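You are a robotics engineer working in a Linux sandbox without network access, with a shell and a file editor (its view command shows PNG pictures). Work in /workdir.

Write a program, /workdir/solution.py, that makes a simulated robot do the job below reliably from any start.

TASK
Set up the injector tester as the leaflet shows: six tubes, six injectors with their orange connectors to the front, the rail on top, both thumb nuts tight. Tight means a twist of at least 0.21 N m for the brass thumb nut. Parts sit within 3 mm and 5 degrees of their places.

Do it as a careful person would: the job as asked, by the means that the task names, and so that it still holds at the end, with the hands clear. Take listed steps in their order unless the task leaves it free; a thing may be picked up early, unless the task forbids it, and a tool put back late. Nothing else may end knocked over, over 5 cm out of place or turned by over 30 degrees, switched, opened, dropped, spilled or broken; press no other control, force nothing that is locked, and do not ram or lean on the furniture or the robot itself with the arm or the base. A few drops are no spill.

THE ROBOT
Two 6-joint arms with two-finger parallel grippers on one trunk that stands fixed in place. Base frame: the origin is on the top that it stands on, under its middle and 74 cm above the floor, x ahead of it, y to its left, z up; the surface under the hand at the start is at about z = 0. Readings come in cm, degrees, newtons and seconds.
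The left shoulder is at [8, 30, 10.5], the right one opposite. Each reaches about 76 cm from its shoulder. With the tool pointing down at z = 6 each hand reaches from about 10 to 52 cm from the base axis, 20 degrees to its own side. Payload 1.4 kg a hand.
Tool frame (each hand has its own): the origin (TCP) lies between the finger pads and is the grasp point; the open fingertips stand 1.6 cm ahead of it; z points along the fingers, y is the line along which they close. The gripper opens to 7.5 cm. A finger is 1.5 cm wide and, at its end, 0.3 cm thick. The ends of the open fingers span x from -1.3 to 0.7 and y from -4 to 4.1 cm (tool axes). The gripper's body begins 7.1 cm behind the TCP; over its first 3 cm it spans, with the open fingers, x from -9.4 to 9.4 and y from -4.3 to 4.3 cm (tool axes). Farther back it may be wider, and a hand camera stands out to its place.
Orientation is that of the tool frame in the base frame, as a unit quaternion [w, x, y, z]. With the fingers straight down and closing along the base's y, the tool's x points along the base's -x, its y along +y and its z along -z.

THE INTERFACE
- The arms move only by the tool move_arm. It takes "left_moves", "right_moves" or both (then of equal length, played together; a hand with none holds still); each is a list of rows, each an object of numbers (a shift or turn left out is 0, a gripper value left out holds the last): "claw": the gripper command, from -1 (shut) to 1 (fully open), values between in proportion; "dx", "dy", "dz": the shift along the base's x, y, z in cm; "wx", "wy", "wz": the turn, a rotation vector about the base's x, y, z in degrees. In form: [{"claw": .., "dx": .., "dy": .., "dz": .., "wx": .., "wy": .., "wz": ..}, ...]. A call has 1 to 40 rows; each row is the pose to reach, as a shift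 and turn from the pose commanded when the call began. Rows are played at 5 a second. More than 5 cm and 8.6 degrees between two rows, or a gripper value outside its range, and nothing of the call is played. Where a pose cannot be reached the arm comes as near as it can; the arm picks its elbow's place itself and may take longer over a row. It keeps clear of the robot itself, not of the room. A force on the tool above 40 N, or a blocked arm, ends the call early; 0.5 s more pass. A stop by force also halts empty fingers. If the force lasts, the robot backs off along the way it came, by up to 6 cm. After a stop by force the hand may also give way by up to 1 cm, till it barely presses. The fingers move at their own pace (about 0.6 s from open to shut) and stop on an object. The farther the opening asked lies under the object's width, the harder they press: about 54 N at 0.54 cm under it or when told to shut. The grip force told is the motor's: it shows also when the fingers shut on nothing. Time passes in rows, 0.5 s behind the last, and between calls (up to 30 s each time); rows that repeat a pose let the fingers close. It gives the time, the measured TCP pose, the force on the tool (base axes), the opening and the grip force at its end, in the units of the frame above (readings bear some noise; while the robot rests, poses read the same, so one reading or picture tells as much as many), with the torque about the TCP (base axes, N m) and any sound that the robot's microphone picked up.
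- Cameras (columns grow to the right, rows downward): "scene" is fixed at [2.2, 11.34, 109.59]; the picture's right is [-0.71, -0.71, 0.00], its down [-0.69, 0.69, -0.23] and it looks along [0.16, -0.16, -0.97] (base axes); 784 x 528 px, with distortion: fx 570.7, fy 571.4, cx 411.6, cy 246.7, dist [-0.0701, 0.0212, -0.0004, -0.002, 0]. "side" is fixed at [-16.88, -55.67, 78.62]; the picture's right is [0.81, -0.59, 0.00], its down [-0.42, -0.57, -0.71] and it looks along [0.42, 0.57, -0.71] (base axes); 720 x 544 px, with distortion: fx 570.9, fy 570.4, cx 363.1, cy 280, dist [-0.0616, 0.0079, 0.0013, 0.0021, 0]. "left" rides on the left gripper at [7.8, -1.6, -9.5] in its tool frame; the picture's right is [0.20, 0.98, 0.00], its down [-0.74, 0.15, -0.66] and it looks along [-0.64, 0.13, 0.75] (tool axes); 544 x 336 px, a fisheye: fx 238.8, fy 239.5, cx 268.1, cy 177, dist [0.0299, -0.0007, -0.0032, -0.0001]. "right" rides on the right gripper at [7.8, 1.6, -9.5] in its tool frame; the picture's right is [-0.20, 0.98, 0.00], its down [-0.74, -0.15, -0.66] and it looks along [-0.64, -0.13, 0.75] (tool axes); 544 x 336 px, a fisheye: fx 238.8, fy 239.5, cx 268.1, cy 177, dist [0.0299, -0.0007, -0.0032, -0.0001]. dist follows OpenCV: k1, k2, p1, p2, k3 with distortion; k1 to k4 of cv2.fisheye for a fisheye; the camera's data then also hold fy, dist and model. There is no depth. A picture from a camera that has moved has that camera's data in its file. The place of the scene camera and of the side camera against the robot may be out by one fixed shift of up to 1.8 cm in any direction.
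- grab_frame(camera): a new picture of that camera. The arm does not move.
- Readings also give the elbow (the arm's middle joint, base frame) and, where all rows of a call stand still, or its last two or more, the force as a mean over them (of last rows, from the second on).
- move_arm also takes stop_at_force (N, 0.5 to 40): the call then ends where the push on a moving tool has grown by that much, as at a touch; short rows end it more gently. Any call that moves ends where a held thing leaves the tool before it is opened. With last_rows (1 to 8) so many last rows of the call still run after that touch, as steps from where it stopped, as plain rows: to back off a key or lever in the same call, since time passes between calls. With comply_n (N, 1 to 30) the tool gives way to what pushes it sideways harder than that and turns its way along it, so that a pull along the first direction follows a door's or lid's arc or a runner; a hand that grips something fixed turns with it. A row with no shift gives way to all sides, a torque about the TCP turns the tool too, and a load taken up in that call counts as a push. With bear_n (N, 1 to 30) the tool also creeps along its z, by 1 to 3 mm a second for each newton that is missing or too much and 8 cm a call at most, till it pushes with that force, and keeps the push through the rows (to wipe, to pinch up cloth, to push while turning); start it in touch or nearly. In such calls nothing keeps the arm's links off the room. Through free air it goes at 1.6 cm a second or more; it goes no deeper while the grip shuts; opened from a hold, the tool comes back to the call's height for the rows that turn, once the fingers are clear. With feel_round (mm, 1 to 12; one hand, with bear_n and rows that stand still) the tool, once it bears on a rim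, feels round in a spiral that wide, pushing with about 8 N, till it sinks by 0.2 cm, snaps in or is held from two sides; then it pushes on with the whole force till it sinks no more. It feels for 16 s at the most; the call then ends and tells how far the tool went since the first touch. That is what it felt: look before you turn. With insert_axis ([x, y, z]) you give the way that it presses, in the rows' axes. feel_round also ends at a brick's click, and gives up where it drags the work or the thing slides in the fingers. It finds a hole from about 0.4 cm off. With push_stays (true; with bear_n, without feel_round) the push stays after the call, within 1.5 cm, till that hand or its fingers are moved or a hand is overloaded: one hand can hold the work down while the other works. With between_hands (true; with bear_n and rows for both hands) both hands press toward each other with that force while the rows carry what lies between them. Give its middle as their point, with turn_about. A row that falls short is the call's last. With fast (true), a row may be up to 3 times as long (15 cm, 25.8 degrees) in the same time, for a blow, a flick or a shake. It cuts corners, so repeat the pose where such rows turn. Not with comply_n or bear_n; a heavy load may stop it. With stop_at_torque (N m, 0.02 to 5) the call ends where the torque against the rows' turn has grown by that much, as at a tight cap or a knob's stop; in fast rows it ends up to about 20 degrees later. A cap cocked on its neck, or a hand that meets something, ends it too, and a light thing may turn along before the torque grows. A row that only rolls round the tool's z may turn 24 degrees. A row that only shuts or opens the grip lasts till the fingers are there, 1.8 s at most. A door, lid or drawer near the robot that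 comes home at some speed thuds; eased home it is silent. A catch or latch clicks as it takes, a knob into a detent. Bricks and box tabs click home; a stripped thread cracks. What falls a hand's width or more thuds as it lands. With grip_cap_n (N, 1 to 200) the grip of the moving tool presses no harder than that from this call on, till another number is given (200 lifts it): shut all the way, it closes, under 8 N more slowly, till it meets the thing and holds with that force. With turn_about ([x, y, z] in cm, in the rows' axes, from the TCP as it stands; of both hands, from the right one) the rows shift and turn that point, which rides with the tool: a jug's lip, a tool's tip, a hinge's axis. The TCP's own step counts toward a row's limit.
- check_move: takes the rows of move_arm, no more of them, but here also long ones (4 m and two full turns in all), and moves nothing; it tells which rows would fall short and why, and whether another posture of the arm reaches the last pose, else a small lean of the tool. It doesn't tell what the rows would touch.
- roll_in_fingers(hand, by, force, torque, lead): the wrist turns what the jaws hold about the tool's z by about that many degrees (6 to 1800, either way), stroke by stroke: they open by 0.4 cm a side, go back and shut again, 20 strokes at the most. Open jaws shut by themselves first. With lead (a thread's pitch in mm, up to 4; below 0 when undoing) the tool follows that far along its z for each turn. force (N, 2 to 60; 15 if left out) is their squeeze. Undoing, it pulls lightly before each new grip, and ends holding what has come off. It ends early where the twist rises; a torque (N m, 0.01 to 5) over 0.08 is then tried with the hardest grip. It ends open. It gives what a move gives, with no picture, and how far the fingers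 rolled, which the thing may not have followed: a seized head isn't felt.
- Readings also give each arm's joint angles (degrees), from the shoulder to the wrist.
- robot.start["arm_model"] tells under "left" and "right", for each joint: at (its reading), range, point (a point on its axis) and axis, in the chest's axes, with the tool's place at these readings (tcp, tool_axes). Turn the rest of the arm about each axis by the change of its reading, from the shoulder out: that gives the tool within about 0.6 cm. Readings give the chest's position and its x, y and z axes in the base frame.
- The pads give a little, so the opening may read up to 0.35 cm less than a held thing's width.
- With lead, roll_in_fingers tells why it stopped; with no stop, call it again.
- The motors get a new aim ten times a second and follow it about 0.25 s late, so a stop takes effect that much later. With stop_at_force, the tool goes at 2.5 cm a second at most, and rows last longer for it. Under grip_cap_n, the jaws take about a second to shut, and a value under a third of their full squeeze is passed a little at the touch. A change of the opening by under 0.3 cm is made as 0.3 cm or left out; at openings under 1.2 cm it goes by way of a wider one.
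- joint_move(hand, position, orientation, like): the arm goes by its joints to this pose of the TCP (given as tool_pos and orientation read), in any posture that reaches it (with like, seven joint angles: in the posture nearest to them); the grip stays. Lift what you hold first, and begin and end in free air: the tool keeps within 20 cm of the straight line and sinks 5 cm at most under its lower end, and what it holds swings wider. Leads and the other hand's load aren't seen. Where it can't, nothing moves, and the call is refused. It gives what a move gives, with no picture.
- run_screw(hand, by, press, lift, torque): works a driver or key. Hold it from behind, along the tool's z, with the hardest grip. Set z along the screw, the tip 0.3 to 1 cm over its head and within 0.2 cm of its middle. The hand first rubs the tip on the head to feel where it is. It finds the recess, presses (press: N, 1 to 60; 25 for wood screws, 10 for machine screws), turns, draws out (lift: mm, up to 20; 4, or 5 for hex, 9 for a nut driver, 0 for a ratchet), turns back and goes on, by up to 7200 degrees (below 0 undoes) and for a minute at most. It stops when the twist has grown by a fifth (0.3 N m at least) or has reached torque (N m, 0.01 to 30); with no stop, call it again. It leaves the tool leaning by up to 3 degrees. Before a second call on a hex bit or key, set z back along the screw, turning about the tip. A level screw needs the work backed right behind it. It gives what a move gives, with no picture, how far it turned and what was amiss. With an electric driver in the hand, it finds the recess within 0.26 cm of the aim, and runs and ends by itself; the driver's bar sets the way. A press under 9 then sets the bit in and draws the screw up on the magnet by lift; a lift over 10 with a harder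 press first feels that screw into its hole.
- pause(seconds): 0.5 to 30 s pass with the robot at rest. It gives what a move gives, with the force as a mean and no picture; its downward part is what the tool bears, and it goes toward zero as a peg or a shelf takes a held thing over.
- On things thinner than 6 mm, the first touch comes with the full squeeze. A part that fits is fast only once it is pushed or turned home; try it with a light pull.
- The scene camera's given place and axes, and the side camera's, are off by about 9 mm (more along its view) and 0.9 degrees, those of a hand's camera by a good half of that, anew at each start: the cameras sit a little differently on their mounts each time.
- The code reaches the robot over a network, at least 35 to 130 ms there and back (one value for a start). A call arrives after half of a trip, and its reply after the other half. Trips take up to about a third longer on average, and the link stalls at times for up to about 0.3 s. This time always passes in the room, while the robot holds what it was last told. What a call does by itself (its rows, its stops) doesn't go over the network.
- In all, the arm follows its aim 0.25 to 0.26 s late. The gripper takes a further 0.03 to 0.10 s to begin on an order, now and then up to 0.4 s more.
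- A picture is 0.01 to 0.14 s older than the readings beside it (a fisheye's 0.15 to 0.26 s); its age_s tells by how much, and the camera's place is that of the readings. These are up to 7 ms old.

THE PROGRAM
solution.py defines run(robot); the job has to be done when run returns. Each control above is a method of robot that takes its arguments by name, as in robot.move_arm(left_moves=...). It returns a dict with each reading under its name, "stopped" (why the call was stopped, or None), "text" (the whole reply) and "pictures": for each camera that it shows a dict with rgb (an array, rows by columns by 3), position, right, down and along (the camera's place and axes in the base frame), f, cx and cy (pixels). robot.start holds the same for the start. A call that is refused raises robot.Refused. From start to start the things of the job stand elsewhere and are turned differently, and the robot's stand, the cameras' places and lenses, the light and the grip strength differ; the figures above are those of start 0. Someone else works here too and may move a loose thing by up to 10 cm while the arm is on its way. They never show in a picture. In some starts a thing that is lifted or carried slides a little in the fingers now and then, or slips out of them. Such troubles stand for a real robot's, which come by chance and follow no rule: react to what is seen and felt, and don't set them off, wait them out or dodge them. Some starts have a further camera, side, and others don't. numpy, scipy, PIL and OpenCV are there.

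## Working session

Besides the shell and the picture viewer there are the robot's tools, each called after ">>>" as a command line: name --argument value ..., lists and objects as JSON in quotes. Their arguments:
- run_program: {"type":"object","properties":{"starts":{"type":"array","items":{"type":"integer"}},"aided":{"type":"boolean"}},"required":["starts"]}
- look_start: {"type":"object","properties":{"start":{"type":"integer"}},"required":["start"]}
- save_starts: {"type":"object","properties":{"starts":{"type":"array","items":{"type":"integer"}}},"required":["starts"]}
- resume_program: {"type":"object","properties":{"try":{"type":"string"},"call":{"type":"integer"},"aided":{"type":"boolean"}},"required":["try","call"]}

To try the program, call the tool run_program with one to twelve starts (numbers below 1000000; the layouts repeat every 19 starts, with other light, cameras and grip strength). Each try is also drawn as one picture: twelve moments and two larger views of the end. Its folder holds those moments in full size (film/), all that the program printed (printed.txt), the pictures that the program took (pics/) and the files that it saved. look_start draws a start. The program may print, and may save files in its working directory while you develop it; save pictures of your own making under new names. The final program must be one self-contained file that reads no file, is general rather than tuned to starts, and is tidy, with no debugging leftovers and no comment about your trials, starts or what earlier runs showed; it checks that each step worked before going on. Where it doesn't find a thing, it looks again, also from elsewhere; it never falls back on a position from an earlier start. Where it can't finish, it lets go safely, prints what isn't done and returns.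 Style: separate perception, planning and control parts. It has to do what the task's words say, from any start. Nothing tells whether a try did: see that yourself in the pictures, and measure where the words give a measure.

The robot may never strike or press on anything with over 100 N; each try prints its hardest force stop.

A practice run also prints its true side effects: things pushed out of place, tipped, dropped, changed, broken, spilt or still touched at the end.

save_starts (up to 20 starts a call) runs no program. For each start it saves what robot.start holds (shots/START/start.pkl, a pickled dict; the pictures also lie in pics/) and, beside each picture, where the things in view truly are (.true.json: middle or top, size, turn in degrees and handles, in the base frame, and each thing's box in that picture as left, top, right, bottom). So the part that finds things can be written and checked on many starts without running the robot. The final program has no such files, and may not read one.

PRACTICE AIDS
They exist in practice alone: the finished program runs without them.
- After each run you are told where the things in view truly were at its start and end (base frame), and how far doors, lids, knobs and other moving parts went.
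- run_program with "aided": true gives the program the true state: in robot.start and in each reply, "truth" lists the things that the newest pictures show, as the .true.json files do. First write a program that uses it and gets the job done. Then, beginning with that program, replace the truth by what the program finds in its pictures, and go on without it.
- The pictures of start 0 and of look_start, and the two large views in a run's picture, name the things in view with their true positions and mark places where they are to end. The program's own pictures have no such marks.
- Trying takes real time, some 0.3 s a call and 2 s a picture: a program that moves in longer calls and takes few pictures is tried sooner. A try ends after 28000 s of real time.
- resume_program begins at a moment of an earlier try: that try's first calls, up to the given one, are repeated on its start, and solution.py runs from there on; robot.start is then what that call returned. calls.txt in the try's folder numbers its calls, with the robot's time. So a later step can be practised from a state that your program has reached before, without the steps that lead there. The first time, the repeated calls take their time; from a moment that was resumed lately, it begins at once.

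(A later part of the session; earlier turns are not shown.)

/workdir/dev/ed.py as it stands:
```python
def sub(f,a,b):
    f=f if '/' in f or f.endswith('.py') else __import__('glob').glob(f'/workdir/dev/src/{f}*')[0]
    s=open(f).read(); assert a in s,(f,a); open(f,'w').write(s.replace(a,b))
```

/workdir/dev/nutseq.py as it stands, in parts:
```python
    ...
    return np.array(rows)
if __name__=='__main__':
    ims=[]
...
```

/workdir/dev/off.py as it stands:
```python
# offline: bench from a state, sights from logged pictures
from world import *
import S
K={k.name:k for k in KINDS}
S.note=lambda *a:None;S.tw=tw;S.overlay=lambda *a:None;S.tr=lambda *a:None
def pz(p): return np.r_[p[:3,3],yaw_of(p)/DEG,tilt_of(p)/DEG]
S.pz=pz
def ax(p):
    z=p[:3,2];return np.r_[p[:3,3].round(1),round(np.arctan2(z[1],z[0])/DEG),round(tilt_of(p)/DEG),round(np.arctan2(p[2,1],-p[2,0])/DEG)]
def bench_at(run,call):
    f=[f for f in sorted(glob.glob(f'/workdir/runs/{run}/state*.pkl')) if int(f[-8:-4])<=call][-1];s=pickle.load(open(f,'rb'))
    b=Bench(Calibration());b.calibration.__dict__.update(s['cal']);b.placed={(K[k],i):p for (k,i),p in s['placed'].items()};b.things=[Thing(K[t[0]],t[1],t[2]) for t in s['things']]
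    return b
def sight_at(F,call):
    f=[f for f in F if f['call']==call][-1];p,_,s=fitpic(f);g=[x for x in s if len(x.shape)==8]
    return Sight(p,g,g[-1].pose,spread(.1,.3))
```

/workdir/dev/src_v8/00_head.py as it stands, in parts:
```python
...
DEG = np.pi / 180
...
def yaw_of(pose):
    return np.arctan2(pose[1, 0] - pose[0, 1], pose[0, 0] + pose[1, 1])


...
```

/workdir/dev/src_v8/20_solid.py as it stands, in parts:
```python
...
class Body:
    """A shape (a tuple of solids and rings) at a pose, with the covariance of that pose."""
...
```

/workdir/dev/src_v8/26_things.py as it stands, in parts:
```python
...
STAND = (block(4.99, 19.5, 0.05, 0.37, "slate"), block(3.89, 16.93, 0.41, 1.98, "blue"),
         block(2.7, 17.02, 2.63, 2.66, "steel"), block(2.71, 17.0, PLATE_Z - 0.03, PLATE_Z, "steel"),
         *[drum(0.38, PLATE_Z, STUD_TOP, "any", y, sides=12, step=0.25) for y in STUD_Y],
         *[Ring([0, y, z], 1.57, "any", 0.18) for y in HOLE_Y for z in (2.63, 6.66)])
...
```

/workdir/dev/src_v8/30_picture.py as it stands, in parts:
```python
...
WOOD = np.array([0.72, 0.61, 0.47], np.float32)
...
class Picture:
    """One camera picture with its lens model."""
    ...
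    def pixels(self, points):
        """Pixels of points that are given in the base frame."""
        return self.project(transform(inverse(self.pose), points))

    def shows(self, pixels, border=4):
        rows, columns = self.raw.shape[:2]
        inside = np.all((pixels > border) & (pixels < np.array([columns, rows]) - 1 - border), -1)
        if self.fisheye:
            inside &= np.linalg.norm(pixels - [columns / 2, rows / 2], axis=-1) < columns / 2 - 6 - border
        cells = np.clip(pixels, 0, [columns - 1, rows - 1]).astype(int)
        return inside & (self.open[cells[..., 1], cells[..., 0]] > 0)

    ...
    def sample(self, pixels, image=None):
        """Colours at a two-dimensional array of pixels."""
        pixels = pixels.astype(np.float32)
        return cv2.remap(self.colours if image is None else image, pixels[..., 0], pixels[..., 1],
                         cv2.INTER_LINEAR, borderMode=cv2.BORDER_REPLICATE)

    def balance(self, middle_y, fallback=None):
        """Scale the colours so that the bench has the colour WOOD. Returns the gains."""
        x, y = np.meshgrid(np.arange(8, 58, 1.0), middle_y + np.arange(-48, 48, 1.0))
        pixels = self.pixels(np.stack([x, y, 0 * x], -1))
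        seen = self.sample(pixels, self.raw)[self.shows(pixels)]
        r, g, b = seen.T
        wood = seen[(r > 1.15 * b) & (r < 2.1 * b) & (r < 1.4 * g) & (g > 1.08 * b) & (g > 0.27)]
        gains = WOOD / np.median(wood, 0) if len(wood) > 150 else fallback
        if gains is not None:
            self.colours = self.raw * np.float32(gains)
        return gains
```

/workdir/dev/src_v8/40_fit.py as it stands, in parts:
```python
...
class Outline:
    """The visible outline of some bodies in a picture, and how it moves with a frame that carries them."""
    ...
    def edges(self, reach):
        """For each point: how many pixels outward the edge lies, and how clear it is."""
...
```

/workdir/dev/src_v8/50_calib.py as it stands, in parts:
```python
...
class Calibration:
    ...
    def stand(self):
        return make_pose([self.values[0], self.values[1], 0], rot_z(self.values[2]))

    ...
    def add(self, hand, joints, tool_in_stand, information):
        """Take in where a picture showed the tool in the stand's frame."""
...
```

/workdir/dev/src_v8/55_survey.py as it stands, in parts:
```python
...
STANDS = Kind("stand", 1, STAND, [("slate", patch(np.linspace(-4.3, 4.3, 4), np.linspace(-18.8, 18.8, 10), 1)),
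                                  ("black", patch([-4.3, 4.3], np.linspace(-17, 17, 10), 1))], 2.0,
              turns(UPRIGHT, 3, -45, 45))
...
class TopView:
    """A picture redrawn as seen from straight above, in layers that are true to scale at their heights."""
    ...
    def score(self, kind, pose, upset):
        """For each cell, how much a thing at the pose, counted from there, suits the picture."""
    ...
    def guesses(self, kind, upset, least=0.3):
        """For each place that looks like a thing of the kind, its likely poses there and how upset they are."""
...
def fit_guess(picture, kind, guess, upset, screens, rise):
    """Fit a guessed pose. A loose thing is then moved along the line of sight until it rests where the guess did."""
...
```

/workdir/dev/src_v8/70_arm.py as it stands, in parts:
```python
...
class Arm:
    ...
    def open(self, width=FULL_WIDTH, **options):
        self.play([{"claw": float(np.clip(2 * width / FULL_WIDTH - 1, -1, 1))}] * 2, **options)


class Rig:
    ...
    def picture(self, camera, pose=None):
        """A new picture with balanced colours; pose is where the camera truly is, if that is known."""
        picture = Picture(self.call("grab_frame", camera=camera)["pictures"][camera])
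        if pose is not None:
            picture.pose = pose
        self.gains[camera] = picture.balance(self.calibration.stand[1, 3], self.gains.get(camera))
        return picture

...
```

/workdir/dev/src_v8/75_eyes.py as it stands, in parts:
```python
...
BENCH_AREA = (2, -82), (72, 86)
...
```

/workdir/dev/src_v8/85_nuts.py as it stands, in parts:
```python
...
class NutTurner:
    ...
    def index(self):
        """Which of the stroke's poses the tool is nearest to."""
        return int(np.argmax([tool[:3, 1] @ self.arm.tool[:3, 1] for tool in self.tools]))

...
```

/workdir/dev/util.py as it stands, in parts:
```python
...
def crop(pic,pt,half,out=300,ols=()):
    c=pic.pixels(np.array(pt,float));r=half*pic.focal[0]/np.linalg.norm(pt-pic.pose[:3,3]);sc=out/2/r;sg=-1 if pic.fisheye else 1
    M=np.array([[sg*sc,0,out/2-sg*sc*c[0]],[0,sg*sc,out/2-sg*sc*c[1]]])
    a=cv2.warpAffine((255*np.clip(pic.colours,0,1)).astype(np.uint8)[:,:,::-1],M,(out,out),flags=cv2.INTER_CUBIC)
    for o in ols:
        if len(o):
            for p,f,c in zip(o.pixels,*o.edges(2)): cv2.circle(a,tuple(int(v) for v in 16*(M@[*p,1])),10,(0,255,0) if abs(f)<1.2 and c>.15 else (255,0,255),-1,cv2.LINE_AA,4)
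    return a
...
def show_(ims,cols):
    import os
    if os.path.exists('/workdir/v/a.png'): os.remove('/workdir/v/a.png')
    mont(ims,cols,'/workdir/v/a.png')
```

```bash
cd /workdir/dev; cat src/90_job.py; cat util.py
```

```text
# ======================================================================================
# Control: the job
# ======================================================================================

# The outer places come first, while there is room for the hand beside them.
PLACES = [*[(kind, slot) for kind in (TUBES, INJECTORS) for slot in (0, 5, 1, 4, 2, 3)],
          (RAILS, 0), (NUTS, 0), (NUTS, 1)]
TRIES_PER_STEP = 14


class Job:
    """The steps of the job in their order, and what is done when one of them fails."""

    def __init__(self, robot):
        self.rig = Rig(robot)
        self.bench = Bench(self.rig.calibration)
        self.eyes = Eyes(self.rig, self.bench)
        self.scout = Scout(self.rig, self.bench, self.eyes)
        self.failed_holds = collections.defaultdict(list)
        self.done, self.turned = set(), {}
        self.last_seen = None
        *parts, rail, left_nut, right_nut = [(self.install, *place) for place in PLACES]
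        # One nut that is tightened alone levers the rail up, so both are run down first and tightened by turns.
        self.steps = [(self.prepare,), *parts, (self.inspect, (INJECTORS,)), rail, (self.inspect, (RAILS, INJECTORS)),
                      left_nut, (self.turn_nut, 0, "run down"), right_nut,
                      (self.turn_nut, 1, "tighten"), (self.turn_nut, 0, "tighten"),
                      *[(self.square, slot) for slot in range(INJECTORS.number)],
                      (self.turn_nut, 1, "prove"), (self.turn_nut, 0, "prove")]

    def prepare(self):
        """Clear the scene camera's view, find the things and calibrate the arms."""
        arms = list(self.rig.arms.values())
        for arm in arms:
            found = self.eyes.find_mount(arm)
            self.fly(arm, park_pose(arm.hand))
            if not found:
                self.eyes.find_mount(arm)
        if not (self.eyes.find_stand() or any(self.seek_stand(arm) for arm in arms)):
            raise Trouble("the stand is not to be seen")
        self.survey_anew()
        for arm in reversed(arms):
            self.scout.calibrate(arm)
            self.scout.park(arm)
        self.survey_anew()
        self.scout.settle_doubts()
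        self.scout.search(self.bench.stand.position)

    def fly(self, arm, pose):
        """Go to a pose above everything, as long as it is not known where things are."""
        arm.move(self.rig.space(arm, []).way(arm.tool, pose, STUD_TOP + 3) or [])

    def seek_stand(self, arm):
        """Look for the stand with a hand's camera from high above the bench."""
        for heading in DEG * np.array([-45, 0]) * SIDE[arm.hand]:
            self.fly(arm, tool_pose(arm_base(arm.hand) + rot_z(heading) @ [36, 0, 17], heading, 30 * DEG))
            if found := self.eyes.find_stand(arm):
                break
        self.fly(arm, park_pose(arm.hand))
        return found

    def survey_anew(self):
        """Take the loose things from the scene picture; they are believed unless there are too many of a kind."""
        self.bench.things.clear()
        self.eyes.survey(STANDING)
        for thing in self.bench.things:
            if len(self.bench.loose(thing.kind)) <= thing.kind.number:
                thing.trust = BELIEVED

    def transfer(self, things, targets, failed):
        """Move one of some things toward one of some stations. Returns the carrier's arm, the thing and its station."""
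        plan = plan_transfer(self.bench, things, targets, failed[1:]) or plan_clearing(self.bench, things, failed[1:])
        if plan is None:
            for thing in things:
                thing.trust = DOUBTED
            raise Trouble(f"no hand can take the {things[0].kind.name} as it lies")
        note('== PLAN', plan.hold.kind.name, plan.hold.hand, 'grip', GRIPS[plan.hold.kind].index(plan.hold.grip), plan.cost, pz(plan.origin.part.pose), '->', pz(plan.target.part.pose), plan.pick.tool[:3, 2])  #D
        carrier = Carrier(self.scout, plan)
        try:
            return carrier.arm, carrier.run(), plan.target
        except Trouble:
            failed.append(plan.hold)
            raise
        finally:
            self.last_seen = carrier.arm.tool[:3, 3]

    def install(self, kind, slot):
        """Take a loose part of a kind and put it in its place, or where it can be taken better."""
        bench = self.bench
        if kind in (TUBES, INJECTORS) and (RAILS, 0) in bench.placed:
            bench.loosen(RAILS, 0, bench.part(RAILS, 0).pose)
        if kind is not RAILS and (rails := bench.occupants(RAILS, bench.seat(RAILS, 0))):
            self.transfer(rails, resting_places(bench, RAILS), [])
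            return
        if kind in bench.missing() and self.find_lost(kind, slot):
            return
        seat = Station(bench, kind, bench.seat(kind, slot), plays=(1.2, 0.7) if kind is INJECTORS else (0.7,))
        things = [thing for thing in bench.loose(kind) if bench.is_in_stand(thing.pose)] or bench.loose(kind)
        if not things:
            raise Trouble(f"no loose {kind.name} is to be found")
        arm, thing, station = self.transfer(things, [seat], self.failed_holds[kind, slot])
        if station is seat:
            bench.things.remove(thing)
            bench.put(kind, slot)
            self.check_placing(arm, kind, slot)
        else:
            thing.trust = DOUBTED
            self.scout.settle_doubts()

    def check_placing(self, arm, kind, slot):
        """Check a part from the hand that has just let go of it, which sees best how an injector is turned."""
        sight = self.eyes.look(arm)
        overlay('placed', sight.picture, self.bench.obstacles(), sight.screens)  #D
        match, seated = self.eyes.check_part(sight, kind, slot, spin_deg=2.4)
        if not seated and kind is INJECTORS and match.quality > 0.8:
            self.bench.loosen(kind, slot, match.pose)
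        elif seated or kind is RAILS or self.verify([(kind, slot)]):
            return
        raise Trouble(f"the {kind.name} does not sit right")

    def find_lost(self, kind, slot):
        """Search for a lost part. Returns whether it has fallen into its place."""
        origin = self.bench.stand.position if self.last_seen is None else self.last_seen
        if np.linalg.norm(origin[:2] - self.bench.seat(kind, slot)[:2, 3]) < 4:
            self.bench.put(kind, slot)
            if self.verify([(kind, slot)]):
                return True
        self.scout.search(origin)
        return False

    def verify(self, keys):
        """Whether some placed parts show in their places; those that do not count as loose again.

        Injectors that have turned under the rail are left to be squared.
        """
        amiss = self.scout.inspect(keys, 20 if (RAILS, 0) in self.bench.placed else 3.5)
        for (kind, slot), match in amiss.items():
            note('NOT SEATED', kind.name, slot)  #D
            self.bench.loosen(kind, slot, match.pose if is_seen(kind, match) else None)
        return not amiss

    def inspect(self, kinds):
        if not self.verify([key for key in self.bench.placed if key[0] in kinds]):
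            raise Trouble("a part does not sit right")

    def turn_nut(self, slot, stage):
        turner = NutTurner(self.scout, slot)
        if not turner.arrive():
            self.bench.loosen(NUTS, slot, None)
            raise Trouble("the nut is not on its stud")
        turner.run_down()
        if stage != "run down":
            turner.tighten()
        turner.leave()

    def square(self, slot):
        self.turned[slot] = not square_connector(self.scout, slot)

    def take_stock(self):
        """After a trouble, find out how things stand."""
        for arm in sorted(self.rig.arms.values(), key=lambda arm: -arm.tool[2, 3]):
            self.scout.park(arm)
        self.eyes.survey(FALLEN)
        self.scout.settle_doubts()

    def open_steps(self):
        """The steps that are still to be done; a part that has come loose opens the checks after it again."""
        steps = []
        for step in self.steps:
            if step[1:] not in self.bench.placed if step[0] == self.install else steps or step not in self.done:
                self.done.discard(step)
                steps.append(step)
        return steps

    def work(self):
        """Carry out the open steps. Whatever goes wrong in one, stock is taken and it is tried again."""
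        restore(self)  #D
        tries, trouble = collections.Counter(), None
        while (steps := self.open_steps()) and tries[steps[0]] < TRIES_PER_STEP:
            keep(self)  #D
            tries[steps[0]] += 1
            action, *arguments = steps[0]
            try:
                if trouble and action != self.prepare:
                    self.take_stock()
                trouble = None
                action(*arguments)
                self.done.add(steps[0])
            except Exception as new_trouble:
                trouble = new_trouble
                if not isinstance(trouble, Trouble): note('TROUBLE BUG', _tb.format_exc())  #D
                note('TROUBLE', trouble, snd(self.rig.readings))  #D
        self.finish(trouble)

    def finish(self, trouble):
        """Take the hands away and tell what is not done."""
        for arm in self.rig.arms.values():
            with contextlib.suppress(Trouble):
                if arm.reading("grasp_force") > 5:
                    arm.open(arm.width + 1.5)
                self.scout.park(arm)
        for kind, count in collections.Counter(kind for kind, slot in PLACES
                                               if (kind, slot) not in self.bench.placed).items():
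            print(f"Not done: {kind.name}, {count} of {kind.number} not in place.")
        if self.open_steps():
            print(f"Not done: the connectors and the thumb nuts have not passed their last check ({trouble}).")
        elif turned := [slot + 1 for slot in self.turned if self.turned[slot]]:
            print(f"Not done: injectors {turned} seem turned, and no hand reaches their connectors.")
        else:
            print("All steps are carried out.")


def run(robot):
    Job(robot).work()


from S import *
import pickle,json,glob,time
np.set_printoptions(suppress=True,linewidth=170,precision=3)
def joints(r,h): return np.array(r[h+'_joint angles'])[[0,1,3,4,5,6]]*DEG
def toolpose(r,h):
    o=r[h+'_orientation']; return make_pose(r[h+'_tool_pos'],Rotation.from_quat(o[1:]+o[:1]).as_matrix())
def draw(pic,outs,sc=3,edges=True,gamma=1.0):
    a=(255*np.clip(pic.raw,0,1)**gamma).astype(np.uint8)[:,:,::-1]
    a=cv2.resize(a,None,fx=sc,fy=sc,interpolation=cv2.INTER_CUBIC)
    for o in outs:
        if not len(o): continue
        off,cl=o.edges(2)
        for p,f,c in zip(o.pixels,off,cl):
            good=abs(f)<1.2 and c>0.15
            cv2.circle(a,tuple(int(v) for v in ((p+.5)*sc-.5)*16),16 if sc>1.5 else 8,(0,255,0) if good else (255,0,255),-1,cv2.LINE_AA,4)
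    return a[::-1,::-1].copy() if pic.fisheye else a
def mont(ims,cols,out):
    H=max(i.shape[0] for i in ims);W=max(i.shape[1] for i in ims)
    ims=[cv2.copyMakeBorder(i,0,H-i.shape[0],0,W-i.shape[1],0) for i in ims]
    while len(ims)%cols: ims.append(ims[0]*0)
    cv2.imwrite(out,np.vstack([np.hstack(ims[i:i+cols]) for i in range(0,len(ims),cols)]))
def getpic(r):
    c,p=list(r['pictures'].items())[0]; return Picture({**p,'rgb':cv2.imdecode(p['rgb'],1)})
def views(run):
    L=pickle.load(open(f'/workdir/runs/{run}/log.pkl','rb'));V,stand=pickle.load(open(f'/workdir/runs/{run}/views.pkl','rb'));g={}
    for v in V:
        v['pic']=p=getpic(L[v['call']][2]);v['truth']=L[0][2]['truth'];v['stand']=stand;v['run']=run
        if 'h' in v: p.pose=v['tool']@v['mount']
        g[v.get('h')]=v['gain']=p.balance(stand[1,3],g.get(v.get('h')))
    return V
def crop(pic,pt,half,out=300,ols=()):
    c=pic.pixels(np.array(pt,float));r=half*pic.focal[0]/np.linalg.norm(pt-pic.pose[:3,3]);sc=out/2/r;sg=-1 if pic.fisheye else 1
    M=np.array([[sg*sc,0,out/2-sg*sc*c[0]],[0,sg*sc,out/2-sg*sc*c[1]]])
    a=cv2.warpAffine((255*np.clip(pic.colours,0,1)).astype(np.uint8)[:,:,::-1],M,(out,out),flags=cv2.INTER_CUBIC)
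    for o in ols:
        if len(o):
            for p,f,c in zip(o.pixels,*o.edges(2)): cv2.circle(a,tuple(int(v) for v in 16*(M@[*p,1])),10,(0,255,0) if abs(f)<1.2 and c>.15 else (255,0,255),-1,cv2.LINE_AA,4)
    return a
def fits(run):
    L=pickle.load(open(f'/workdir/runs/{run}/log.pkl','rb'));F=pickle.load(open(f'/workdir/runs/{run}/fits.pkl','rb'))
    for f in F: f['L']=L;f['name']=f['bodies'][0][0]
    return L,F
def fitpic(f):
    p=getpic(f['L'][f['call']][2]);p.pose=f['pose'];p.colours=p.raw*np.nan_to_num(f['gain'],nan=1).astype(np.float32)
    return p,[Body(eval(n),P) for n,P in f['bodies']],[Body(eval(n),P) for n,P in f['screens'] if n]
def tw(a,b):
    t=twist_between(a,b); return np.r_[t[:3],t[3:]/DEG]
def show_(ims,cols):
    import os
    if os.path.exists('/workdir/v/a.png'): os.remove('/workdir/v/a.png')
    mont(ims,cols,'/workdir/v/a.png')
```

```bash
cd /workdir/dev; cat src/26_things.py; grep -n "def picture" -A16 src/70_arm.py; cat mk.sh; cat ../runs/028_start225/pics/009_scene.json
```

```text
# The stand's frame lies under its middle on the bench; x points to its back, y along it to the left.
HOLE_Y = 4.6 * (2.5 - np.arange(6))
STUD_Y = (15.2, -15.2)
FLOOR_Z = 2.0
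PLATE_Z = 6.7
STUD_TOP = 20.5

STAND = (block(4.99, 19.5, 0.05, 0.37, "slate"), block(3.89, 16.93, 0.41, 1.98, "blue"),
         block(2.7, 17.02, 2.63, 2.66, "steel"), block(2.71, 17.0, PLATE_Z - 0.03, PLATE_Z, "steel"),
         *[drum(0.38, PLATE_Z, STUD_TOP, "any", y, sides=12, step=0.25) for y in STUD_Y],
         *[Ring([0, y, z], 1.57, "any", 0.18) for y in HOLE_Y for z in (2.63, 6.66)])


# A part's frame lies in the middle of its foot, and is turned like the stand's once it is in place.
def connector():
    slant = make_pose([0, 0, 3.574], rot_y(0.378 - np.pi / 2))
    half = np.array([[0.546, -0.61], [0.546, 0.61], [0.417, 0.74], [-0.417, 0.74]])
    faces = [np.c_[np.vstack([half, -half]), np.full(8, z)] for z in (0.5, 2.414)]
    return Solid(*[transform(slant, face) for face in faces], "orange", 0.2)


TUBE = (drum(1.49, 0, 8.2, "glass"), drum(1.5, 8.2, 10, "white"), Ring([0, 0, 9.96], 0.725, "any", 0.06),
        *[Graduation(z, 1.5) for z in np.arange(1.22, 8, 1.56)])
END_FOR_END = make_pose(10 * UP, rot_y(np.pi))
INJECTOR = (drum(0.49, 0, 0.22, "any", top_radius=0.69), drum(0.69, 0.22, 1.6, "any"), Band(0.7, 0.59, 0.82, "green"),
            drum(0.93, 1.6, 3.2, "any"), drum(0.94, 3.2, 4.79, "black"),
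            drum(0.94, 4.79, 5.39, "black", top_radius=0.54), drum(0.54, 5.39, 5.9, "black"),
            drum(0.69, 5.9, 6.59, "black"), drum(0.69, 6.59, 6.8, "black", top_radius=0.52), connector())
RAIL = (block(1.27, 16.74, 0.03, 2.54, "red", 0.35), drum(0.7, 2.54, 3.1), drum(0.55, 3.1, 3.6, "brass", sides=12),
        drum(0.57, 3.6, 4.1, "brass", top_radius=0.3, sides=12),
        *[Ring([0, y, 2.54], 0.42, "shade", count=16) for y in STUD_Y])
NUT = (drum(0.89, 0, 0.88, "brass"), drum(1.39, 0.88, 1.75, "brass"), drum(1.39, 1.75, 1.9, "brass", top_radius=1.22),
       Ring([0, 0, 1.87], 0.4, "shade", count=12))
HOLDER = (block(5.75, 7.5, 0, 2.2, "white"),)
LEAFLET = (Solid(rectangle(0, 0.4, -21, 21, 0), rectangle(15.1, 15.5, -21, 21, 26.5), "white", 1.0),
           Solid(rectangle(1, 19.3, -12, 12, 0), rectangle(12, 12.4, -12, 12, 20), None, 2.0))


160:    def picture(self, camera, pose=None):
161-        """A new picture with balanced colours; pose is where the camera truly is, if that is known."""
162-        picture = Picture(self.call("grab_frame", camera=camera)["pictures"][camera])
163-        if pose is not None:
164-            picture.pose = pose
165-        self.gains[camera] = picture.balance(self.calibration.stand[1, 3], self.gains.get(camera))
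166-        return picture
167-
168-    def space(self, arm, obstacles, width=None, load=None):
169-        """The room that an arm has beside the other one."""
170-        other = self.other(arm)
171-        return Space(arm.hand, self.calibration, obstacles + other.bodies(other.tool),
172-                     berth(other.hand, other.joints, other.tool),
173-                     arm.width if width is None else width, load)
174-
175-
#!/bin/bash
cd /workdir; cat dev/src/*.py > dev/S.py
{"position": [39.06, -0.07, 106.39], "right": [-0.0672, 0.9977, 0.0], "down": [0.9845, 0.0663, -0.1626], "along": [-0.1622, -0.0109, -0.9867], "f": 566.7, "cx": 411.6, "cy": 246.7, "fy": 567.5, "dist": [-0.0701, 0.0212, -0.0004, -0.002, 0], "model": "radial", "age_s": 0.143}
```

```bash
cd /workdir/dev; ./mk.sh; cat > t_find.py <<'E'
from util import *
import sys
def load(path):
    d=json.load(open(path[:-4]+'.json'));d['rgb']=cv2.imread(path)[:,:,::-1]
    return Picture(d)
if __name__=='__main__':
    p=load(sys.argv[1]);g=p.balance(0);print('gains',g)
    v=TopView(p,*BENCH_AREA);ims=[]
    sc=np.array([v.score(STANDS,r,0) for r in STANDS.rests[0]]);print('best score',sc.max())
    for gs in v.guesses(STANDS,0,0.15):
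        pose=gs[0][0];m=fit_guess(p,STANDS,pose,0,[],1.0)
        print(pose[:3,3],round(yaw_of(pose)/DEG),'->',m.pose[:3,3],round(yaw_of(m.pose)/DEG,1),round(m.quality,2),m.count)
        o=Outline(p,[Body(STAND,m.pose)],[],m.pose);off,cl=o.edges(2);good=(abs(off)<1.2)&(cl>.15)
        print({k:(int((o.paints==k).sum()),round(good[o.paints==k].mean(),2)) for k in set(o.paints)})
        if not ims: ims=[crop(p,m.pose[:3,3]+[0,0,3],22,800)[250:550],crop(p,m.pose[:3,3]+[0,0,3],22,800,[o])[250:550]]
    show_(ims,1)
E
python3 t_find.py ../runs/028_start225/pics/009_scene.png
```

```text
gains None
best score 0.2569149
[67.1  67.45  0.  ] 0 -> [67.149 67.559  0.667] 0.1 0.03 158
{np.str_('slate'): (55, np.float64(0.0)), np.str_('steel'): (41, np.float64(0.0)), np.str_('any'): (19, np.float64(0.26)), np.str_('blue'): (48, np.float64(0.0))}
[67.1  54.85  0.  ] 0 -> [67.31  55.003  1.164] 0.7 0.04 252
{np.str_('slate'): (80, np.float64(0.0)), np.str_('steel'): (65, np.float64(0.0)), np.str_('any'): (40, np.float64(0.2)), np.str_('blue'): (72, np.float64(0.0))}
[55.9  70.25  0.  ] 39 -> [55.882 70.373  0.585] 39.1 0.12 242
{np.str_('slate'): (56, np.float64(0.0)), np.str_('steel'): (46, np.float64(0.0)), np.str_('any'): (92, np.float64(0.34)), np.str_('blue'): (50, np.float64(0.0))}
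[ 54.15 -18.3    0.  ] -3 -> [ 54.339 -18.507   0.495] -3.5 0.3 906
{np.str_('slate'): (196, np.float64(0.29)), np.str_('steel'): (174, np.float64(0.14)), np.str_('any'): (388, np.float64(0.43)), np.str_('blue'): (148, np.float64(0.09))}
```

```bash
cd /workdir/dev; cat > t_wood.py <<'E'
from t_find import *
rows=[]
seen_=set()
for path in sorted(glob.glob('../runs/*/pics/000_*.png')+glob.glob('../shots/*/pics/000_*.png')):
    parts=path.split('/');st=parts[2].split('start')[-1];cam=parts[-1][4:-4]
    if cam=='side' or (st,cam) in seen_: continue
    seen_.add((st,cam))
    p=load(path)
    x,y=np.meshgrid(np.arange(8,58,1.0),np.arange(-48,48,1.0))
    px=p.pixels(np.stack([x,y,0*x],-1));s=p.sample(px,p.raw)[p.shows(px)]
    if len(s)<10: continue
    r,g,b=s.T
    w=(r>1.15*b)&(r<2.1*b)&(r<1.4*g)&(g>1.08*b)&(g>0.27)
    m=np.median(s,0);mw=np.median(s[w],0) if w.sum()>150 else m*np.nan
    rows.append((st,cam,len(s),w.mean(),m,mw))
pickle.dump(rows,open('/tmp/wood.pkl','wb'))
for cams in (('scene',),('left','right')):
    R=[r for r in rows if r[1] in cams];print(cams,len(R))
    A=np.array([[r[3],r[4][0]/r[4][2],r[4][0]/r[4][1],r[4][1]/r[4][2],r[4][1]] for r in R])
    print('share r/b r/g g/b g\n',np.percentile(A,[0,5,25,50,75,95,100],axis=0))
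    for k in np.argsort(A[:,0])[:6]: print(R[k][:3],round(R[k][3],2),R[k][4],R[k][5])
E
python3 t_wood.py
```

```text
('scene',) 93
share r/b r/g g/b g
 [[0.011 1.07  0.986 1.085 0.34 ]
 [0.533 1.246 1.072 1.153 0.442]
 [0.59  1.322 1.098 1.19  0.488]
 [0.635 1.363 1.122 1.224 0.522]
 [0.677 1.445 1.149 1.26  0.566]
 [0.74  1.548 1.193 1.311 0.626]
 [0.824 1.74  1.279 1.384 0.732]]
('225', 'scene', 4800) 0.01 [0.599 0.607 0.56 ] [nan nan nan]
('47', 'scene', 4796) 0.3 [0.513 0.497 0.448] [0.51  0.492 0.437]
('32', 'scene', 4683) 0.46 [0.386 0.34  0.277] [0.396 0.348 0.28 ]
('13', 'scene', 4677) 0.48 [0.515 0.451 0.355] [0.519 0.455 0.351]
('51', 'scene', 4776) 0.51 [0.605 0.55  0.466] [0.625 0.561 0.46 ]
('70', 'scene', 4800) 0.55 [0.594 0.535 0.456] [0.607 0.544 0.452]
('left', 'right') 186
share r/b r/g g/b g
 [[0.099 1.099 0.995 1.085 0.389]
 [0.434 1.252 1.061 1.162 0.43 ]
 [0.661 1.327 1.099 1.213 0.476]
 [0.73  1.413 1.128 1.246 0.53 ]
 [0.794 1.487 1.157 1.293 0.573]
 [0.857 1.602 1.199 1.348 0.643]
 [0.906 1.687 1.245 1.382 0.87 ]]
('46', 'right', 1482) 0.1 [0.598 0.602 0.536] [nan nan nan]
('9', 'left', 1796) 0.34 [0.478 0.472 0.435] [0.59  0.559 0.473]
('47', 'left', 1815) 0.36 [0.497 0.469 0.429] [0.618 0.558 0.473]
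('85', 'left', 1819) 0.37 [0.635 0.613 0.548] [0.742 0.686 0.582]
('66', 'left', 1792) 0.39 [0.502 0.477 0.422] [0.62  0.567 0.463]
('104', 'left', 1796) 0.4 [0.466 0.437 0.378] [0.598 0.533 0.425]
```

```bash
cd /workdir/dev; cat > t_wood2.py <<'E'
from t_find import *
ims=[]
for path in ['../runs/028_start225/pics/009_scene.png',glob.glob('../runs/*_start47/pics/000_scene.png')[0],glob.glob('../runs/*_start46/pics/000_right.png')[0],'../runs/028_start225/pics/000_right.png']:
    p=load(path)
    x,y=np.meshgrid(np.arange(8,58,1.0),np.arange(-48,48,1.0))
    px=p.pixels(np.stack([x,y,0*x],-1));s=p.sample(px,p.raw)[p.shows(px)];s=s[s[:,1]>.27]
    g=WOOD/np.median(s,0);print(path,g)
    a=np.hstack([p.raw,p.raw*g]);a=(255*np.clip(a,0,1)).astype(np.uint8)[:,:,::-1]
    a=cv2.resize(a,(900,290),interpolation=cv2.INTER_AREA)
    h=np.zeros((290,290,3),np.uint8)
    for c in s:
        u,v=np.log(c[0]/c[1]),np.log(c[1]/c[2]);i,j=int(200-v*500),int(90+u*500)
        if 0<=i<290 and 0<=j<290: h[i,j]=np.minimum(255,h[i,j].astype(int)+70)
    cv2.line(h,(90,0),(90,290),(0,90,0));cv2.line(h,(0,200),(290,200),(0,90,0))
    ims.append(np.hstack([a,h]))
show_(ims,1)
E
python3 t_wood2.py
```

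```text
../runs/028_start225/pics/009_scene.png [1.105 0.923 0.771]
../runs/022_start47/pics/000_scene.png [1.385 1.208 1.032]
../runs/022_start46/pics/000_right.png [1.167 0.985 0.851]
../runs/028_start225/pics/000_right.png [1.045 0.962 0.843]
```

View /workdir/v/a.png

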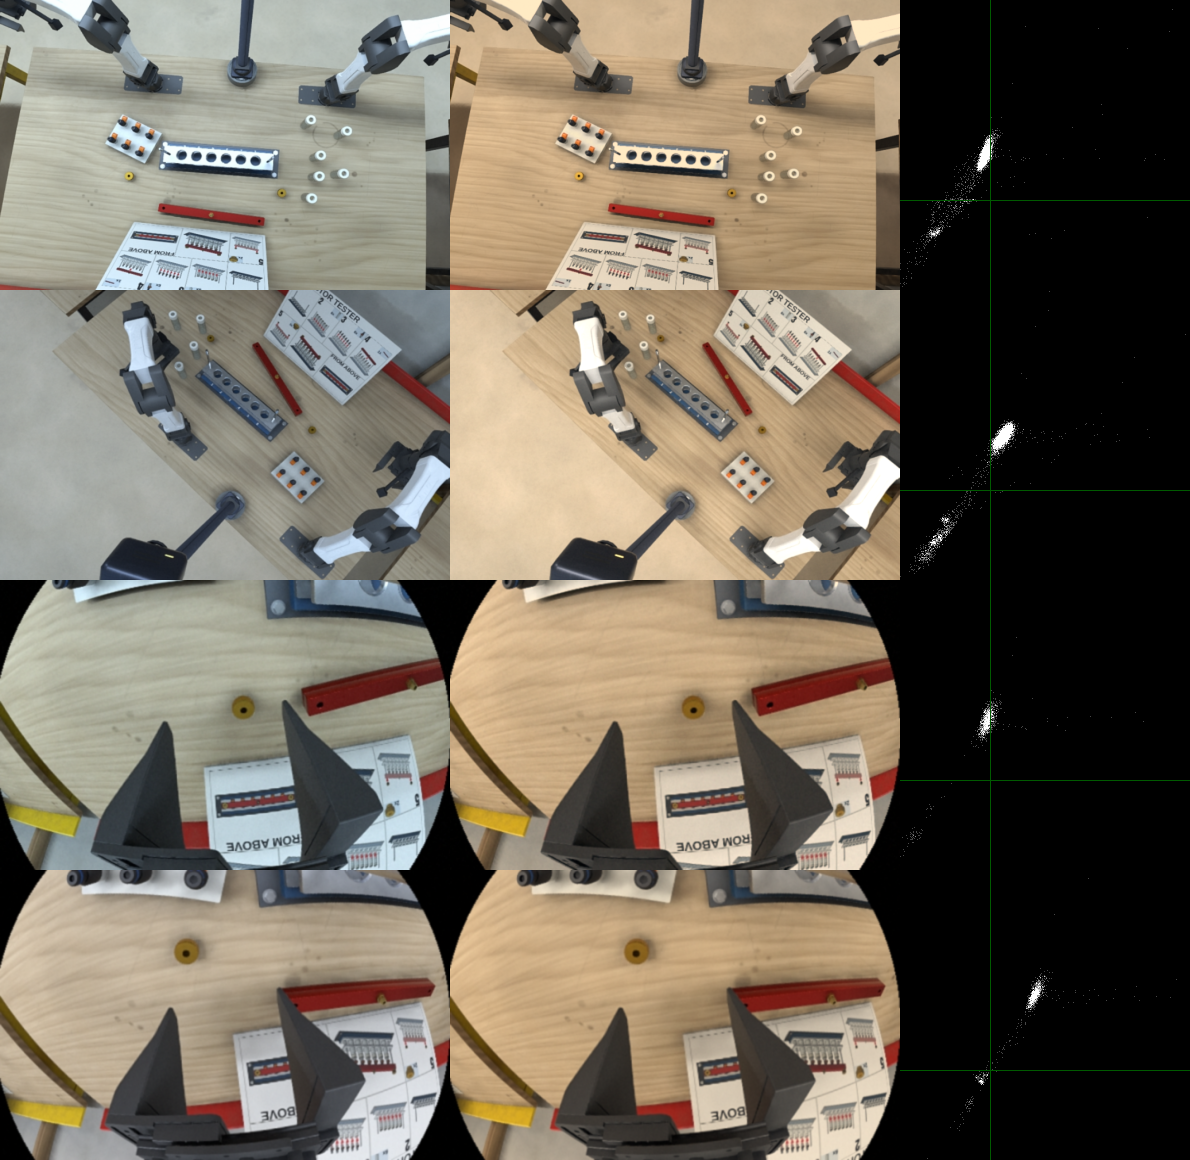

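```bash
cd /workdir/dev; cat > t_wood3.py <<'E'
from t_find import *
from scipy import ndimage
def samples(p,my=0):
    x,y=np.meshgrid(np.arange(8,58,1.0),my+np.arange(-48,48,1.0))
    px=p.pixels(np.stack([x,y,0*x],-1));return p.sample(px,p.raw)[p.shows(px)]
if __name__=='__main__':
    D={}
    for run in sorted(glob.glob('../runs/028_*'))+['../runs/022_start46','../runs/022_start47']:
        st=int(run.split('start')[1]);my={9:27,14:-27,18:27}.get(st%19,0)*0
        for path in sorted(glob.glob(run+'/pics/*.png'),key=lambda s:int(s.split('/')[-1].split('_')[0])):
            cam=path.split('_')[-1][:-4]
            if cam=='side': continue
            D.setdefault((st,cam),[]).append((path,samples(load(path),my).astype(np.float16)))
    pickle.dump(D,open('/tmp/samples.pkl','wb'));print({k:len(v) for k,v in D.items()})
E
time python3 t_wood3.py
```

```text
{(209, 'scene'): 5, (209, 'left'): 83, (209, 'right'): 87, (210, 'scene'): 4, (210, 'left'): 91, (210, 'right'): 75, (211, 'scene'): 4, (211, 'left'): 77, (211, 'right'): 96, (212, 'scene'): 6, (212, 'left'): 111, (212, 'right'): 46, (213, 'scene'): 4, (213, 'left'): 76, (213, 'right'): 83, (214, 'scene'): 6, (214, 'left'): 86, (214, 'right'): 102, (218, 'scene'): 5, (218, 'left'): 157, (218, 'right'): 12, (223, 'scene'): 4, (223, 'left'): 14, (223, 'right'): 151, (224, 'scene'): 6, (224, 'left'): 98, (224, 'right'): 78, (225, 'scene'): 71, (225, 'left'): 43, (225, 'right'): 43, (226, 'scene'): 4, (226, 'left'): 85, (226, 'right'): 90, (227, 'scene'): 4, (227, 'left'): 155, (227, 'right'): 15, (46, 'scene'): 25, (46, 'left'): 67, (46, 'right'): 132, (47, 'scene'): 13, (47, 'left'): 194, (47, 'right'): 16}
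real	0m27.531s
user	0m23.900s
sys	0m1.418s
```

```bash
cd /workdir/dev; cat > t_wood4.py <<'E'
from t_find import *
D=pickle.load(open('/tmp/samples.pkl','rb'))
def old(s):
    r,g,b=s.T
    w=s[(r>1.15*b)&(r<2.1*b)&(r<1.4*g)&(g>1.08*b)&(g>0.27)]
    return np.median(w,0) if len(w)>150 else None
def tint(c): return np.log((c[...,:2]+1e-3)/(c[...,1:]+1e-3))
def mode(s):
    s=s[(s[:,1]>.2)&(s.max(1)<.98)]
    if len(s)<150: return None
    t=tint(s);c=t[::max(1,len(t)//300)]
    n=(np.linalg.norm(c[:,None]-t,axis=-1)<.03).sum(1)
    w=s[np.linalg.norm(t-c[n.argmax()],axis=1)<.07]
    return np.median(w,0) if len(w)>150 else None
for k,v in D.items():
    out=[]
    for f in (old,mode):
        W=[f(s.astype(np.float32)) for _,s in v];n=sum(w is None for w in W);W=np.array([w for w in W if w is not None])
        if len(W):
            T=tint(W);m=np.median(T,0);d=np.linalg.norm(T-m,axis=1)
            out.append(f'none {n:3d} tint {m[0]:.3f} {m[1]:.3f} first {d[0]:.3f} p90 {np.percentile(d,90):.3f} max {d.max():.3f} g {W[:,1].min():.2f}-{W[:,1].max():.2f}')
        else: out.append(f'none {n:3d}'+' '*62)
    print(f'{k[0]:3d} {k[1][0]} {len(v):3d}',' | '.join(out))
E
python3 t_wood4.py
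```

```text
209 s   5 none   0 tint 0.081 0.144 first 0.005 p90 0.003 max 0.005 g 0.66-0.69 | none   0 tint 0.080 0.144 first 0.005 p90 0.004 max 0.005 g 0.66-0.69
209 l  83 none   1 tint 0.167 0.205 first 0.013 p90 0.024 max 0.057 g 0.47-0.62 | none   1 tint 0.168 0.210 first 0.008 p90 0.016 max 0.030 g 0.47-0.62
209 r  87 none   1 tint 0.080 0.145 first 0.012 p90 0.018 max 0.034 g 0.48-0.66 | none   1 tint 0.080 0.145 first 0.014 p90 0.021 max 0.037 g 0.48-0.66
210 s   4 none   0 tint 0.183 0.271 first 0.003 p90 0.002 max 0.003 g 0.57-0.59 | none   0 tint 0.186 0.274 first 0.001 p90 0.001 max 0.001 g 0.56-0.59
210 l  91 none   1 tint 0.080 0.187 first 0.012 p90 0.020 max 0.028 g 0.42-0.61 | none   1 tint 0.079 0.187 first 0.013 p90 0.020 max 0.207 g 0.42-0.61
210 r  75 none   1 tint 0.129 0.219 first 0.015 p90 0.031 max 0.040 g 0.48-0.62 | none   1 tint 0.128 0.219 first 0.015 p90 0.040 max 0.225 g 0.40-0.63
211 s   4 none   0 tint 0.097 0.200 first 0.005 p90 0.004 max 0.005 g 0.56-0.59 | none   0 tint 0.096 0.200 first 0.006 p90 0.005 max 0.006 g 0.56-0.59
211 l  77 none   1 tint 0.093 0.214 first 0.011 p90 0.025 max 0.056 g 0.44-0.66 | none   1 tint 0.091 0.215 first 0.009 p90 0.023 max 0.212 g 0.41-0.67
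211 r  96 none   1 tint 0.050 0.199 first 0.012 p90 0.016 max 0.048 g 0.41-0.64 | none   1 tint 0.049 0.199 first 0.012 p90 0.025 max 0.227 g 0.46-0.68
212 s   6 none   0 tint 0.131 0.231 first 0.001 p90 0.002 max 0.002 g 0.52-0.55 | none   0 tint 0.132 0.231 first 0.002 p90 0.002 max 0.002 g 0.53-0.56
212 l 111 none   1 tint 0.111 0.199 first 0.015 p90 0.016 max 0.041 g 0.46-0.61 | none   1 tint 0.111 0.200 first 0.014 p90 0.017 max 0.221 g 0.47-0.62
212 r  46 none   1 tint 0.135 0.216 first 0.024 p90 0.028 max 0.097 g 0.48-0.63 | none   1 tint 0.134 0.219 first 0.021 p90 0.041 max 0.208 g 0.47-0.65
213 s   4 none   0 tint 0.192 0.270 first 0.014 p90 0.010 max 0.014 g 0.47-0.50 | none   0 tint 0.195 0.273 first 0.007 p90 0.005 max 0.007 g 0.48-0.50
213 l  76 none   1 tint 0.158 0.243 first 0.023 p90 0.023 max 0.100 g 0.48-0.64 | none   1 tint 0.162 0.254 first 0.015 p90 0.018 max 0.246 g 0.50-0.64
213 r  83 none   0 tint 0.198 0.278 first 0.026 p90 0.080 max 0.140 g 0.41-0.60 | none   0 tint 0.202 0.290 first 0.019 p90 0.061 max 0.243 g 0.40-0.59
214 s   6 none   0 tint 0.115 0.226 first 0.002 p90 0.002 max 0.002 g 0.46-0.48 | none   0 tint 0.115 0.226 first 0.002 p90 0.002 max 0.002 g 0.46-0.48
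214 l  86 none   1 tint 0.086 0.188 first 0.004 p90 0.016 max 0.029 g 0.47-0.62 | none   1 tint 0.086 0.189 first 0.003 p90 0.015 max 0.191 g 0.43-0.62
214 r 102 none   1 tint 0.064 0.186 first 0.006 p90 0.017 max 0.060 g 0.46-0.68 | none   1 tint 0.063 0.185 first 0.006 p90 0.027 max 0.214 g 0.39-0.68
218 s   5 none   0 tint 0.122 0.186 first 0.003 p90 0.002 max 0.003 g 0.57-0.60 | none   0 tint 0.122 0.186 first 0.004 p90 0.003 max 0.004 g 0.57-0.60
218 l 157 none  17 tint 0.123 0.219 first 0.013 p90 0.073 max 0.105 g 0.42-0.77 | none  21 tint 0.122 0.221 first 0.005 p90 0.162 max 0.209 g 0.37-0.77
218 r  12 none   1 tint 0.074 0.192 first 0.001 p90 0.018 max 0.022 g 0.45-0.58 | none   1 tint 0.073 0.192 first 0.002 p90 0.018 max 0.024 g 0.46-0.58
223 s   4 none   0 tint 0.249 0.317 first 0.005 p90 0.004 max 0.005 g 0.50-0.51 | none   0 tint 0.250 0.323 first 0.004 p90 0.003 max 0.004 g 0.50-0.51
223 l  14 none   1 tint 0.187 0.279 first 0.006 p90 0.036 max 0.061 g 0.50-0.59 | none   1 tint 0.193 0.299 first 0.017 p90 0.024 max 0.027 g 0.51-0.58
223 r 151 none   2 tint 0.157 0.269 first 0.024 p90 0.082 max 0.190 g 0.43-0.77 | none   2 tint 0.158 0.275 first 0.027 p90 0.218 max 0.252 g 0.40-0.82
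224 s   6 none   0 tint 0.116 0.176 first 0.004 p90 0.004 max 0.004 g 0.54-0.55 | none   0 tint 0.117 0.176 first 0.005 p90 0.004 max 0.005 g 0.54-0.56
224 l  98 none   1 tint 0.093 0.177 first 0.020 p90 0.029 max 0.053 g 0.37-0.58 | none   1 tint 0.092 0.175 first 0.019 p90 0.030 max 0.195 g 0.41-0.58
224 r  78 none   1 tint 0.066 0.185 first 0.003 p90 0.037 max 0.048 g 0.36-0.58 | none   1 tint 0.065 0.185 first 0.003 p90 0.050 max 0.087 g 0.37-0.62
225 s  71 none  71                                                               | none   0 tint -0.011 0.086 first 0.004 p90 0.004 max 0.006 g 0.62-0.66
225 l  43 none  13 tint 0.102 0.155 first 0.011 p90 0.016 max 0.049 g 0.84-0.94 | none  17 tint 0.106 0.162 first 0.004 p90 0.006 max 0.009 g 0.80-0.84
225 r  43 none  13 tint 0.090 0.154 first 0.004 p90 0.005 max 0.007 g 0.56-0.69 | none  13 tint 0.090 0.155 first 0.004 p90 0.005 max 0.006 g 0.56-0.69
226 s   4 none   0 tint 0.086 0.152 first 0.003 p90 0.002 max 0.003 g 0.63-0.67 | none   0 tint 0.086 0.152 first 0.003 p90 0.002 max 0.003 g 0.63-0.67
226 l  85 none   1 tint 0.139 0.210 first 0.019 p90 0.019 max 0.074 g 0.56-0.75 | none   1 tint 0.142 0.215 first 0.013 p90 0.014 max 0.080 g 0.57-0.76
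226 r  90 none   1 tint 0.065 0.166 first 0.009 p90 0.015 max 0.047 g 0.49-0.75 | none   1 tint 0.063 0.164 first 0.010 p90 0.169 max 0.205 g 0.52-0.74
227 s   4 none   0 tint 0.113 0.210 first 0.005 p90 0.004 max 0.005 g 0.47-0.50 | none   0 tint 0.113 0.211 first 0.003 p90 0.003 max 0.003 g 0.46-0.50
227 l 155 none  31 tint 0.100 0.246 first 0.016 p90 0.022 max 0.080 g 0.40-0.62 | none  23 tint 0.099 0.246 first 0.015 p90 0.206 max 0.239 g 0.40-0.70
227 r  15 none   2 tint 0.128 0.242 first 0.019 p90 0.018 max 0.030 g 0.56-0.67 | none   4 tint 0.129 0.253 first 0.013 p90 0.015 max 0.016 g 0.58-0.68
 46 s  25 none   0 tint 0.075 0.155 first 0.002 p90 0.004 max 0.007 g 0.60-0.63 | none   0 tint 0.075 0.155 first 0.002 p90 0.004 max 0.008 g 0.60-0.63
 46 l  67 none   1 tint 0.084 0.156 first 0.011 p90 0.016 max 0.020 g 0.51-0.68 | none   1 tint 0.083 0.156 first 0.013 p90 0.016 max 0.022 g 0.51-0.68
 46 r 132 none 104 tint 0.015 0.145 first 0.011 p90 0.013 max 0.137 g 0.38-0.58 | none   2 tint -0.008 0.109 first 0.014 p90 0.015 max 0.019 g 0.55-0.73
 47 s  13 none   0 tint 0.036 0.121 first 0.003 p90 0.002 max 0.003 g 0.49-0.52 | none   0 tint 0.031 0.112 first 0.002 p90 0.003 max 0.004 g 0.51-0.53
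 47 l 194 none  15 tint 0.100 0.194 first 0.028 p90 0.021 max 0.051 g 0.45-0.60 | none  15 tint 0.099 0.194 first 0.027 p90 0.024 max 0.244 g 0.40-0.60
 47 r  16 none   1 tint 0.101 0.190 first 0.002 p90 0.018 max 0.025 g 0.50-0.59 | none   1 tint 0.100 0.191 first 0.003 p90 0.019 max 0.026 g 0.50-0.59
```

```bash
cd /workdir/dev; grep -n "gains\|balance" src/*.py hook.py off.py world.py 2>/dev/null | grep -v "^src/30"; sed -n 135,160p src/70_arm.py; cat ed.py
```

```text
src/00_head.py:5:  perception  finding things in pictures, and calibrating the arms against the stand
src/40_fit.py:5:# The bench's ledge is red and the leaflet white too, so against these any edge counts a little.
src/50_calib.py:2:# Perception: calibration of the arms against the stand
src/50_calib.py:88:        """Covariance of the tool's twist against the stand."""
src/70_arm.py:149:        self.gains = {}
src/70_arm.py:161:        """A new picture with balanced colours; pose is where the camera truly is, if that is known."""
src/70_arm.py:165:        self.gains[camera] = picture.balance(self.calibration.stand[1, 3], self.gains.get(camera))
hook.py:34:    _pk.dump(dict(cal=job.rig.calibration.__dict__,mounts={h:a.mount for h,a in job.rig.arms.items()},scene=job.eyes.scene_in_stand,placed={(k.name,s):p for (k,s),p in job.bench.placed.items()},gains=job.rig.gains,
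hook.py:41:        s=_pk.loads(base64.b64decode(_STATE));K=_kinds();job.rig.calibration.__dict__.update(s['cal']);job.eyes.scene_in_stand=s['scene'];job.rig.gains=s.get('gains',{})
            if stopped:
                raise Trouble(f"the {self.hand} arm stopped: {stopped}")

    def open(self, width=FULL_WIDTH, **options):
        self.play([{"claw": float(np.clip(2 * width / FULL_WIDTH - 1, -1, 1))}] * 2, **options)


class Rig:
    """The robot: its two arms, their calibration and its cameras."""

    def __init__(self, robot):
        self.robot, self.readings = robot, robot.start
        self.calibration = Calibration()
        self.arms = {hand: Arm(self, hand) for hand in HANDS}
        self.gains = {}

    def other(self, arm):
        return next(other for other in self.arms.values() if other is not arm)

    def call(self, control, **arguments):
        try:
            return getattr(self.robot, control)(**arguments)
        except self.robot.Refused as refusal:
            raise Trouble(f"{control} was refused: {refusal}") from refusal

    def picture(self, camera, pose=None):
def sub(f,a,b):
    f=f if '/' in f or f.endswith('.py') else __import__('glob').glob(f'/workdir/dev/src/{f}*')[0]
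    s=open(f).read(); assert a in s,(f,a); open(f,'w').write(s.replace(a,b))
```

```bash
cd /workdir/dev; python3 - <<'E'
from ed import sub
s=open('src/30_picture.py').read()
i=s.index('\n    def balance(')
s=s[:i]+'''

class ColourBalance:
    """Takes out one camera's brightness and colour cast, so that the bench has the colour WOOD.

    The wood's tint is the commonest in the camera's first picture, which shows mostly bare bench.
    """

    def __init__(self):
        self.tint, self.gains = None, np.ones(3, np.float32)

    def apply(self, picture, middle_y):
        x, y = np.meshgrid(np.arange(8, 58, 1.0), middle_y + np.arange(-48, 48, 1.0))
        pixels = picture.pixels(np.stack([x, y, 0 * x], -1))
        seen = picture.sample(pixels, picture.raw)[picture.shows(pixels)]
        seen = seen[seen.min(1) > 0.2]
        tints = np.log(seen[:, :2] / seen[:, 1:])
        if self.tint is None:
            self.tint = max(tints[::5], key=lambda tint: np.sum(np.linalg.norm(tints - tint, axis=1) < 0.03))
        wood = seen[np.linalg.norm(tints - self.tint, axis=1) < 0.08]
        if len(wood) > 150:
            self.gains = WOOD / np.median(wood, 0)
        picture.colours = picture.raw * self.gains


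'''
open('src/30_picture.py','w').write(s)
sub('70','        self.gains = {}\n','        self.balances = collections.defaultdict(ColourBalance)\n')
sub('70','        self.gains[camera] = picture.balance(self.calibration.stand[1, 3], self.gains.get(camera))\n','        self.balances[camera].apply(picture, self.calibration.stand[1, 3])\n')
sub('hook.py','gains=job.rig.gains,','bal={c:b.__dict__ for c,b in job.rig.balances.items()},')
sub('hook.py',"job.rig.gains=s.get('gains',{})","[job.rig.balances[c].__dict__.update(b) for c,b in s.get('bal',{}).items()]")
E
./mk.sh; du -sh ../shots ../runs; df -h /workdir | tail -1
```

```text
95M	../shots
15G	../runs
/dev/vda        252G   17G   65G  20% /
```

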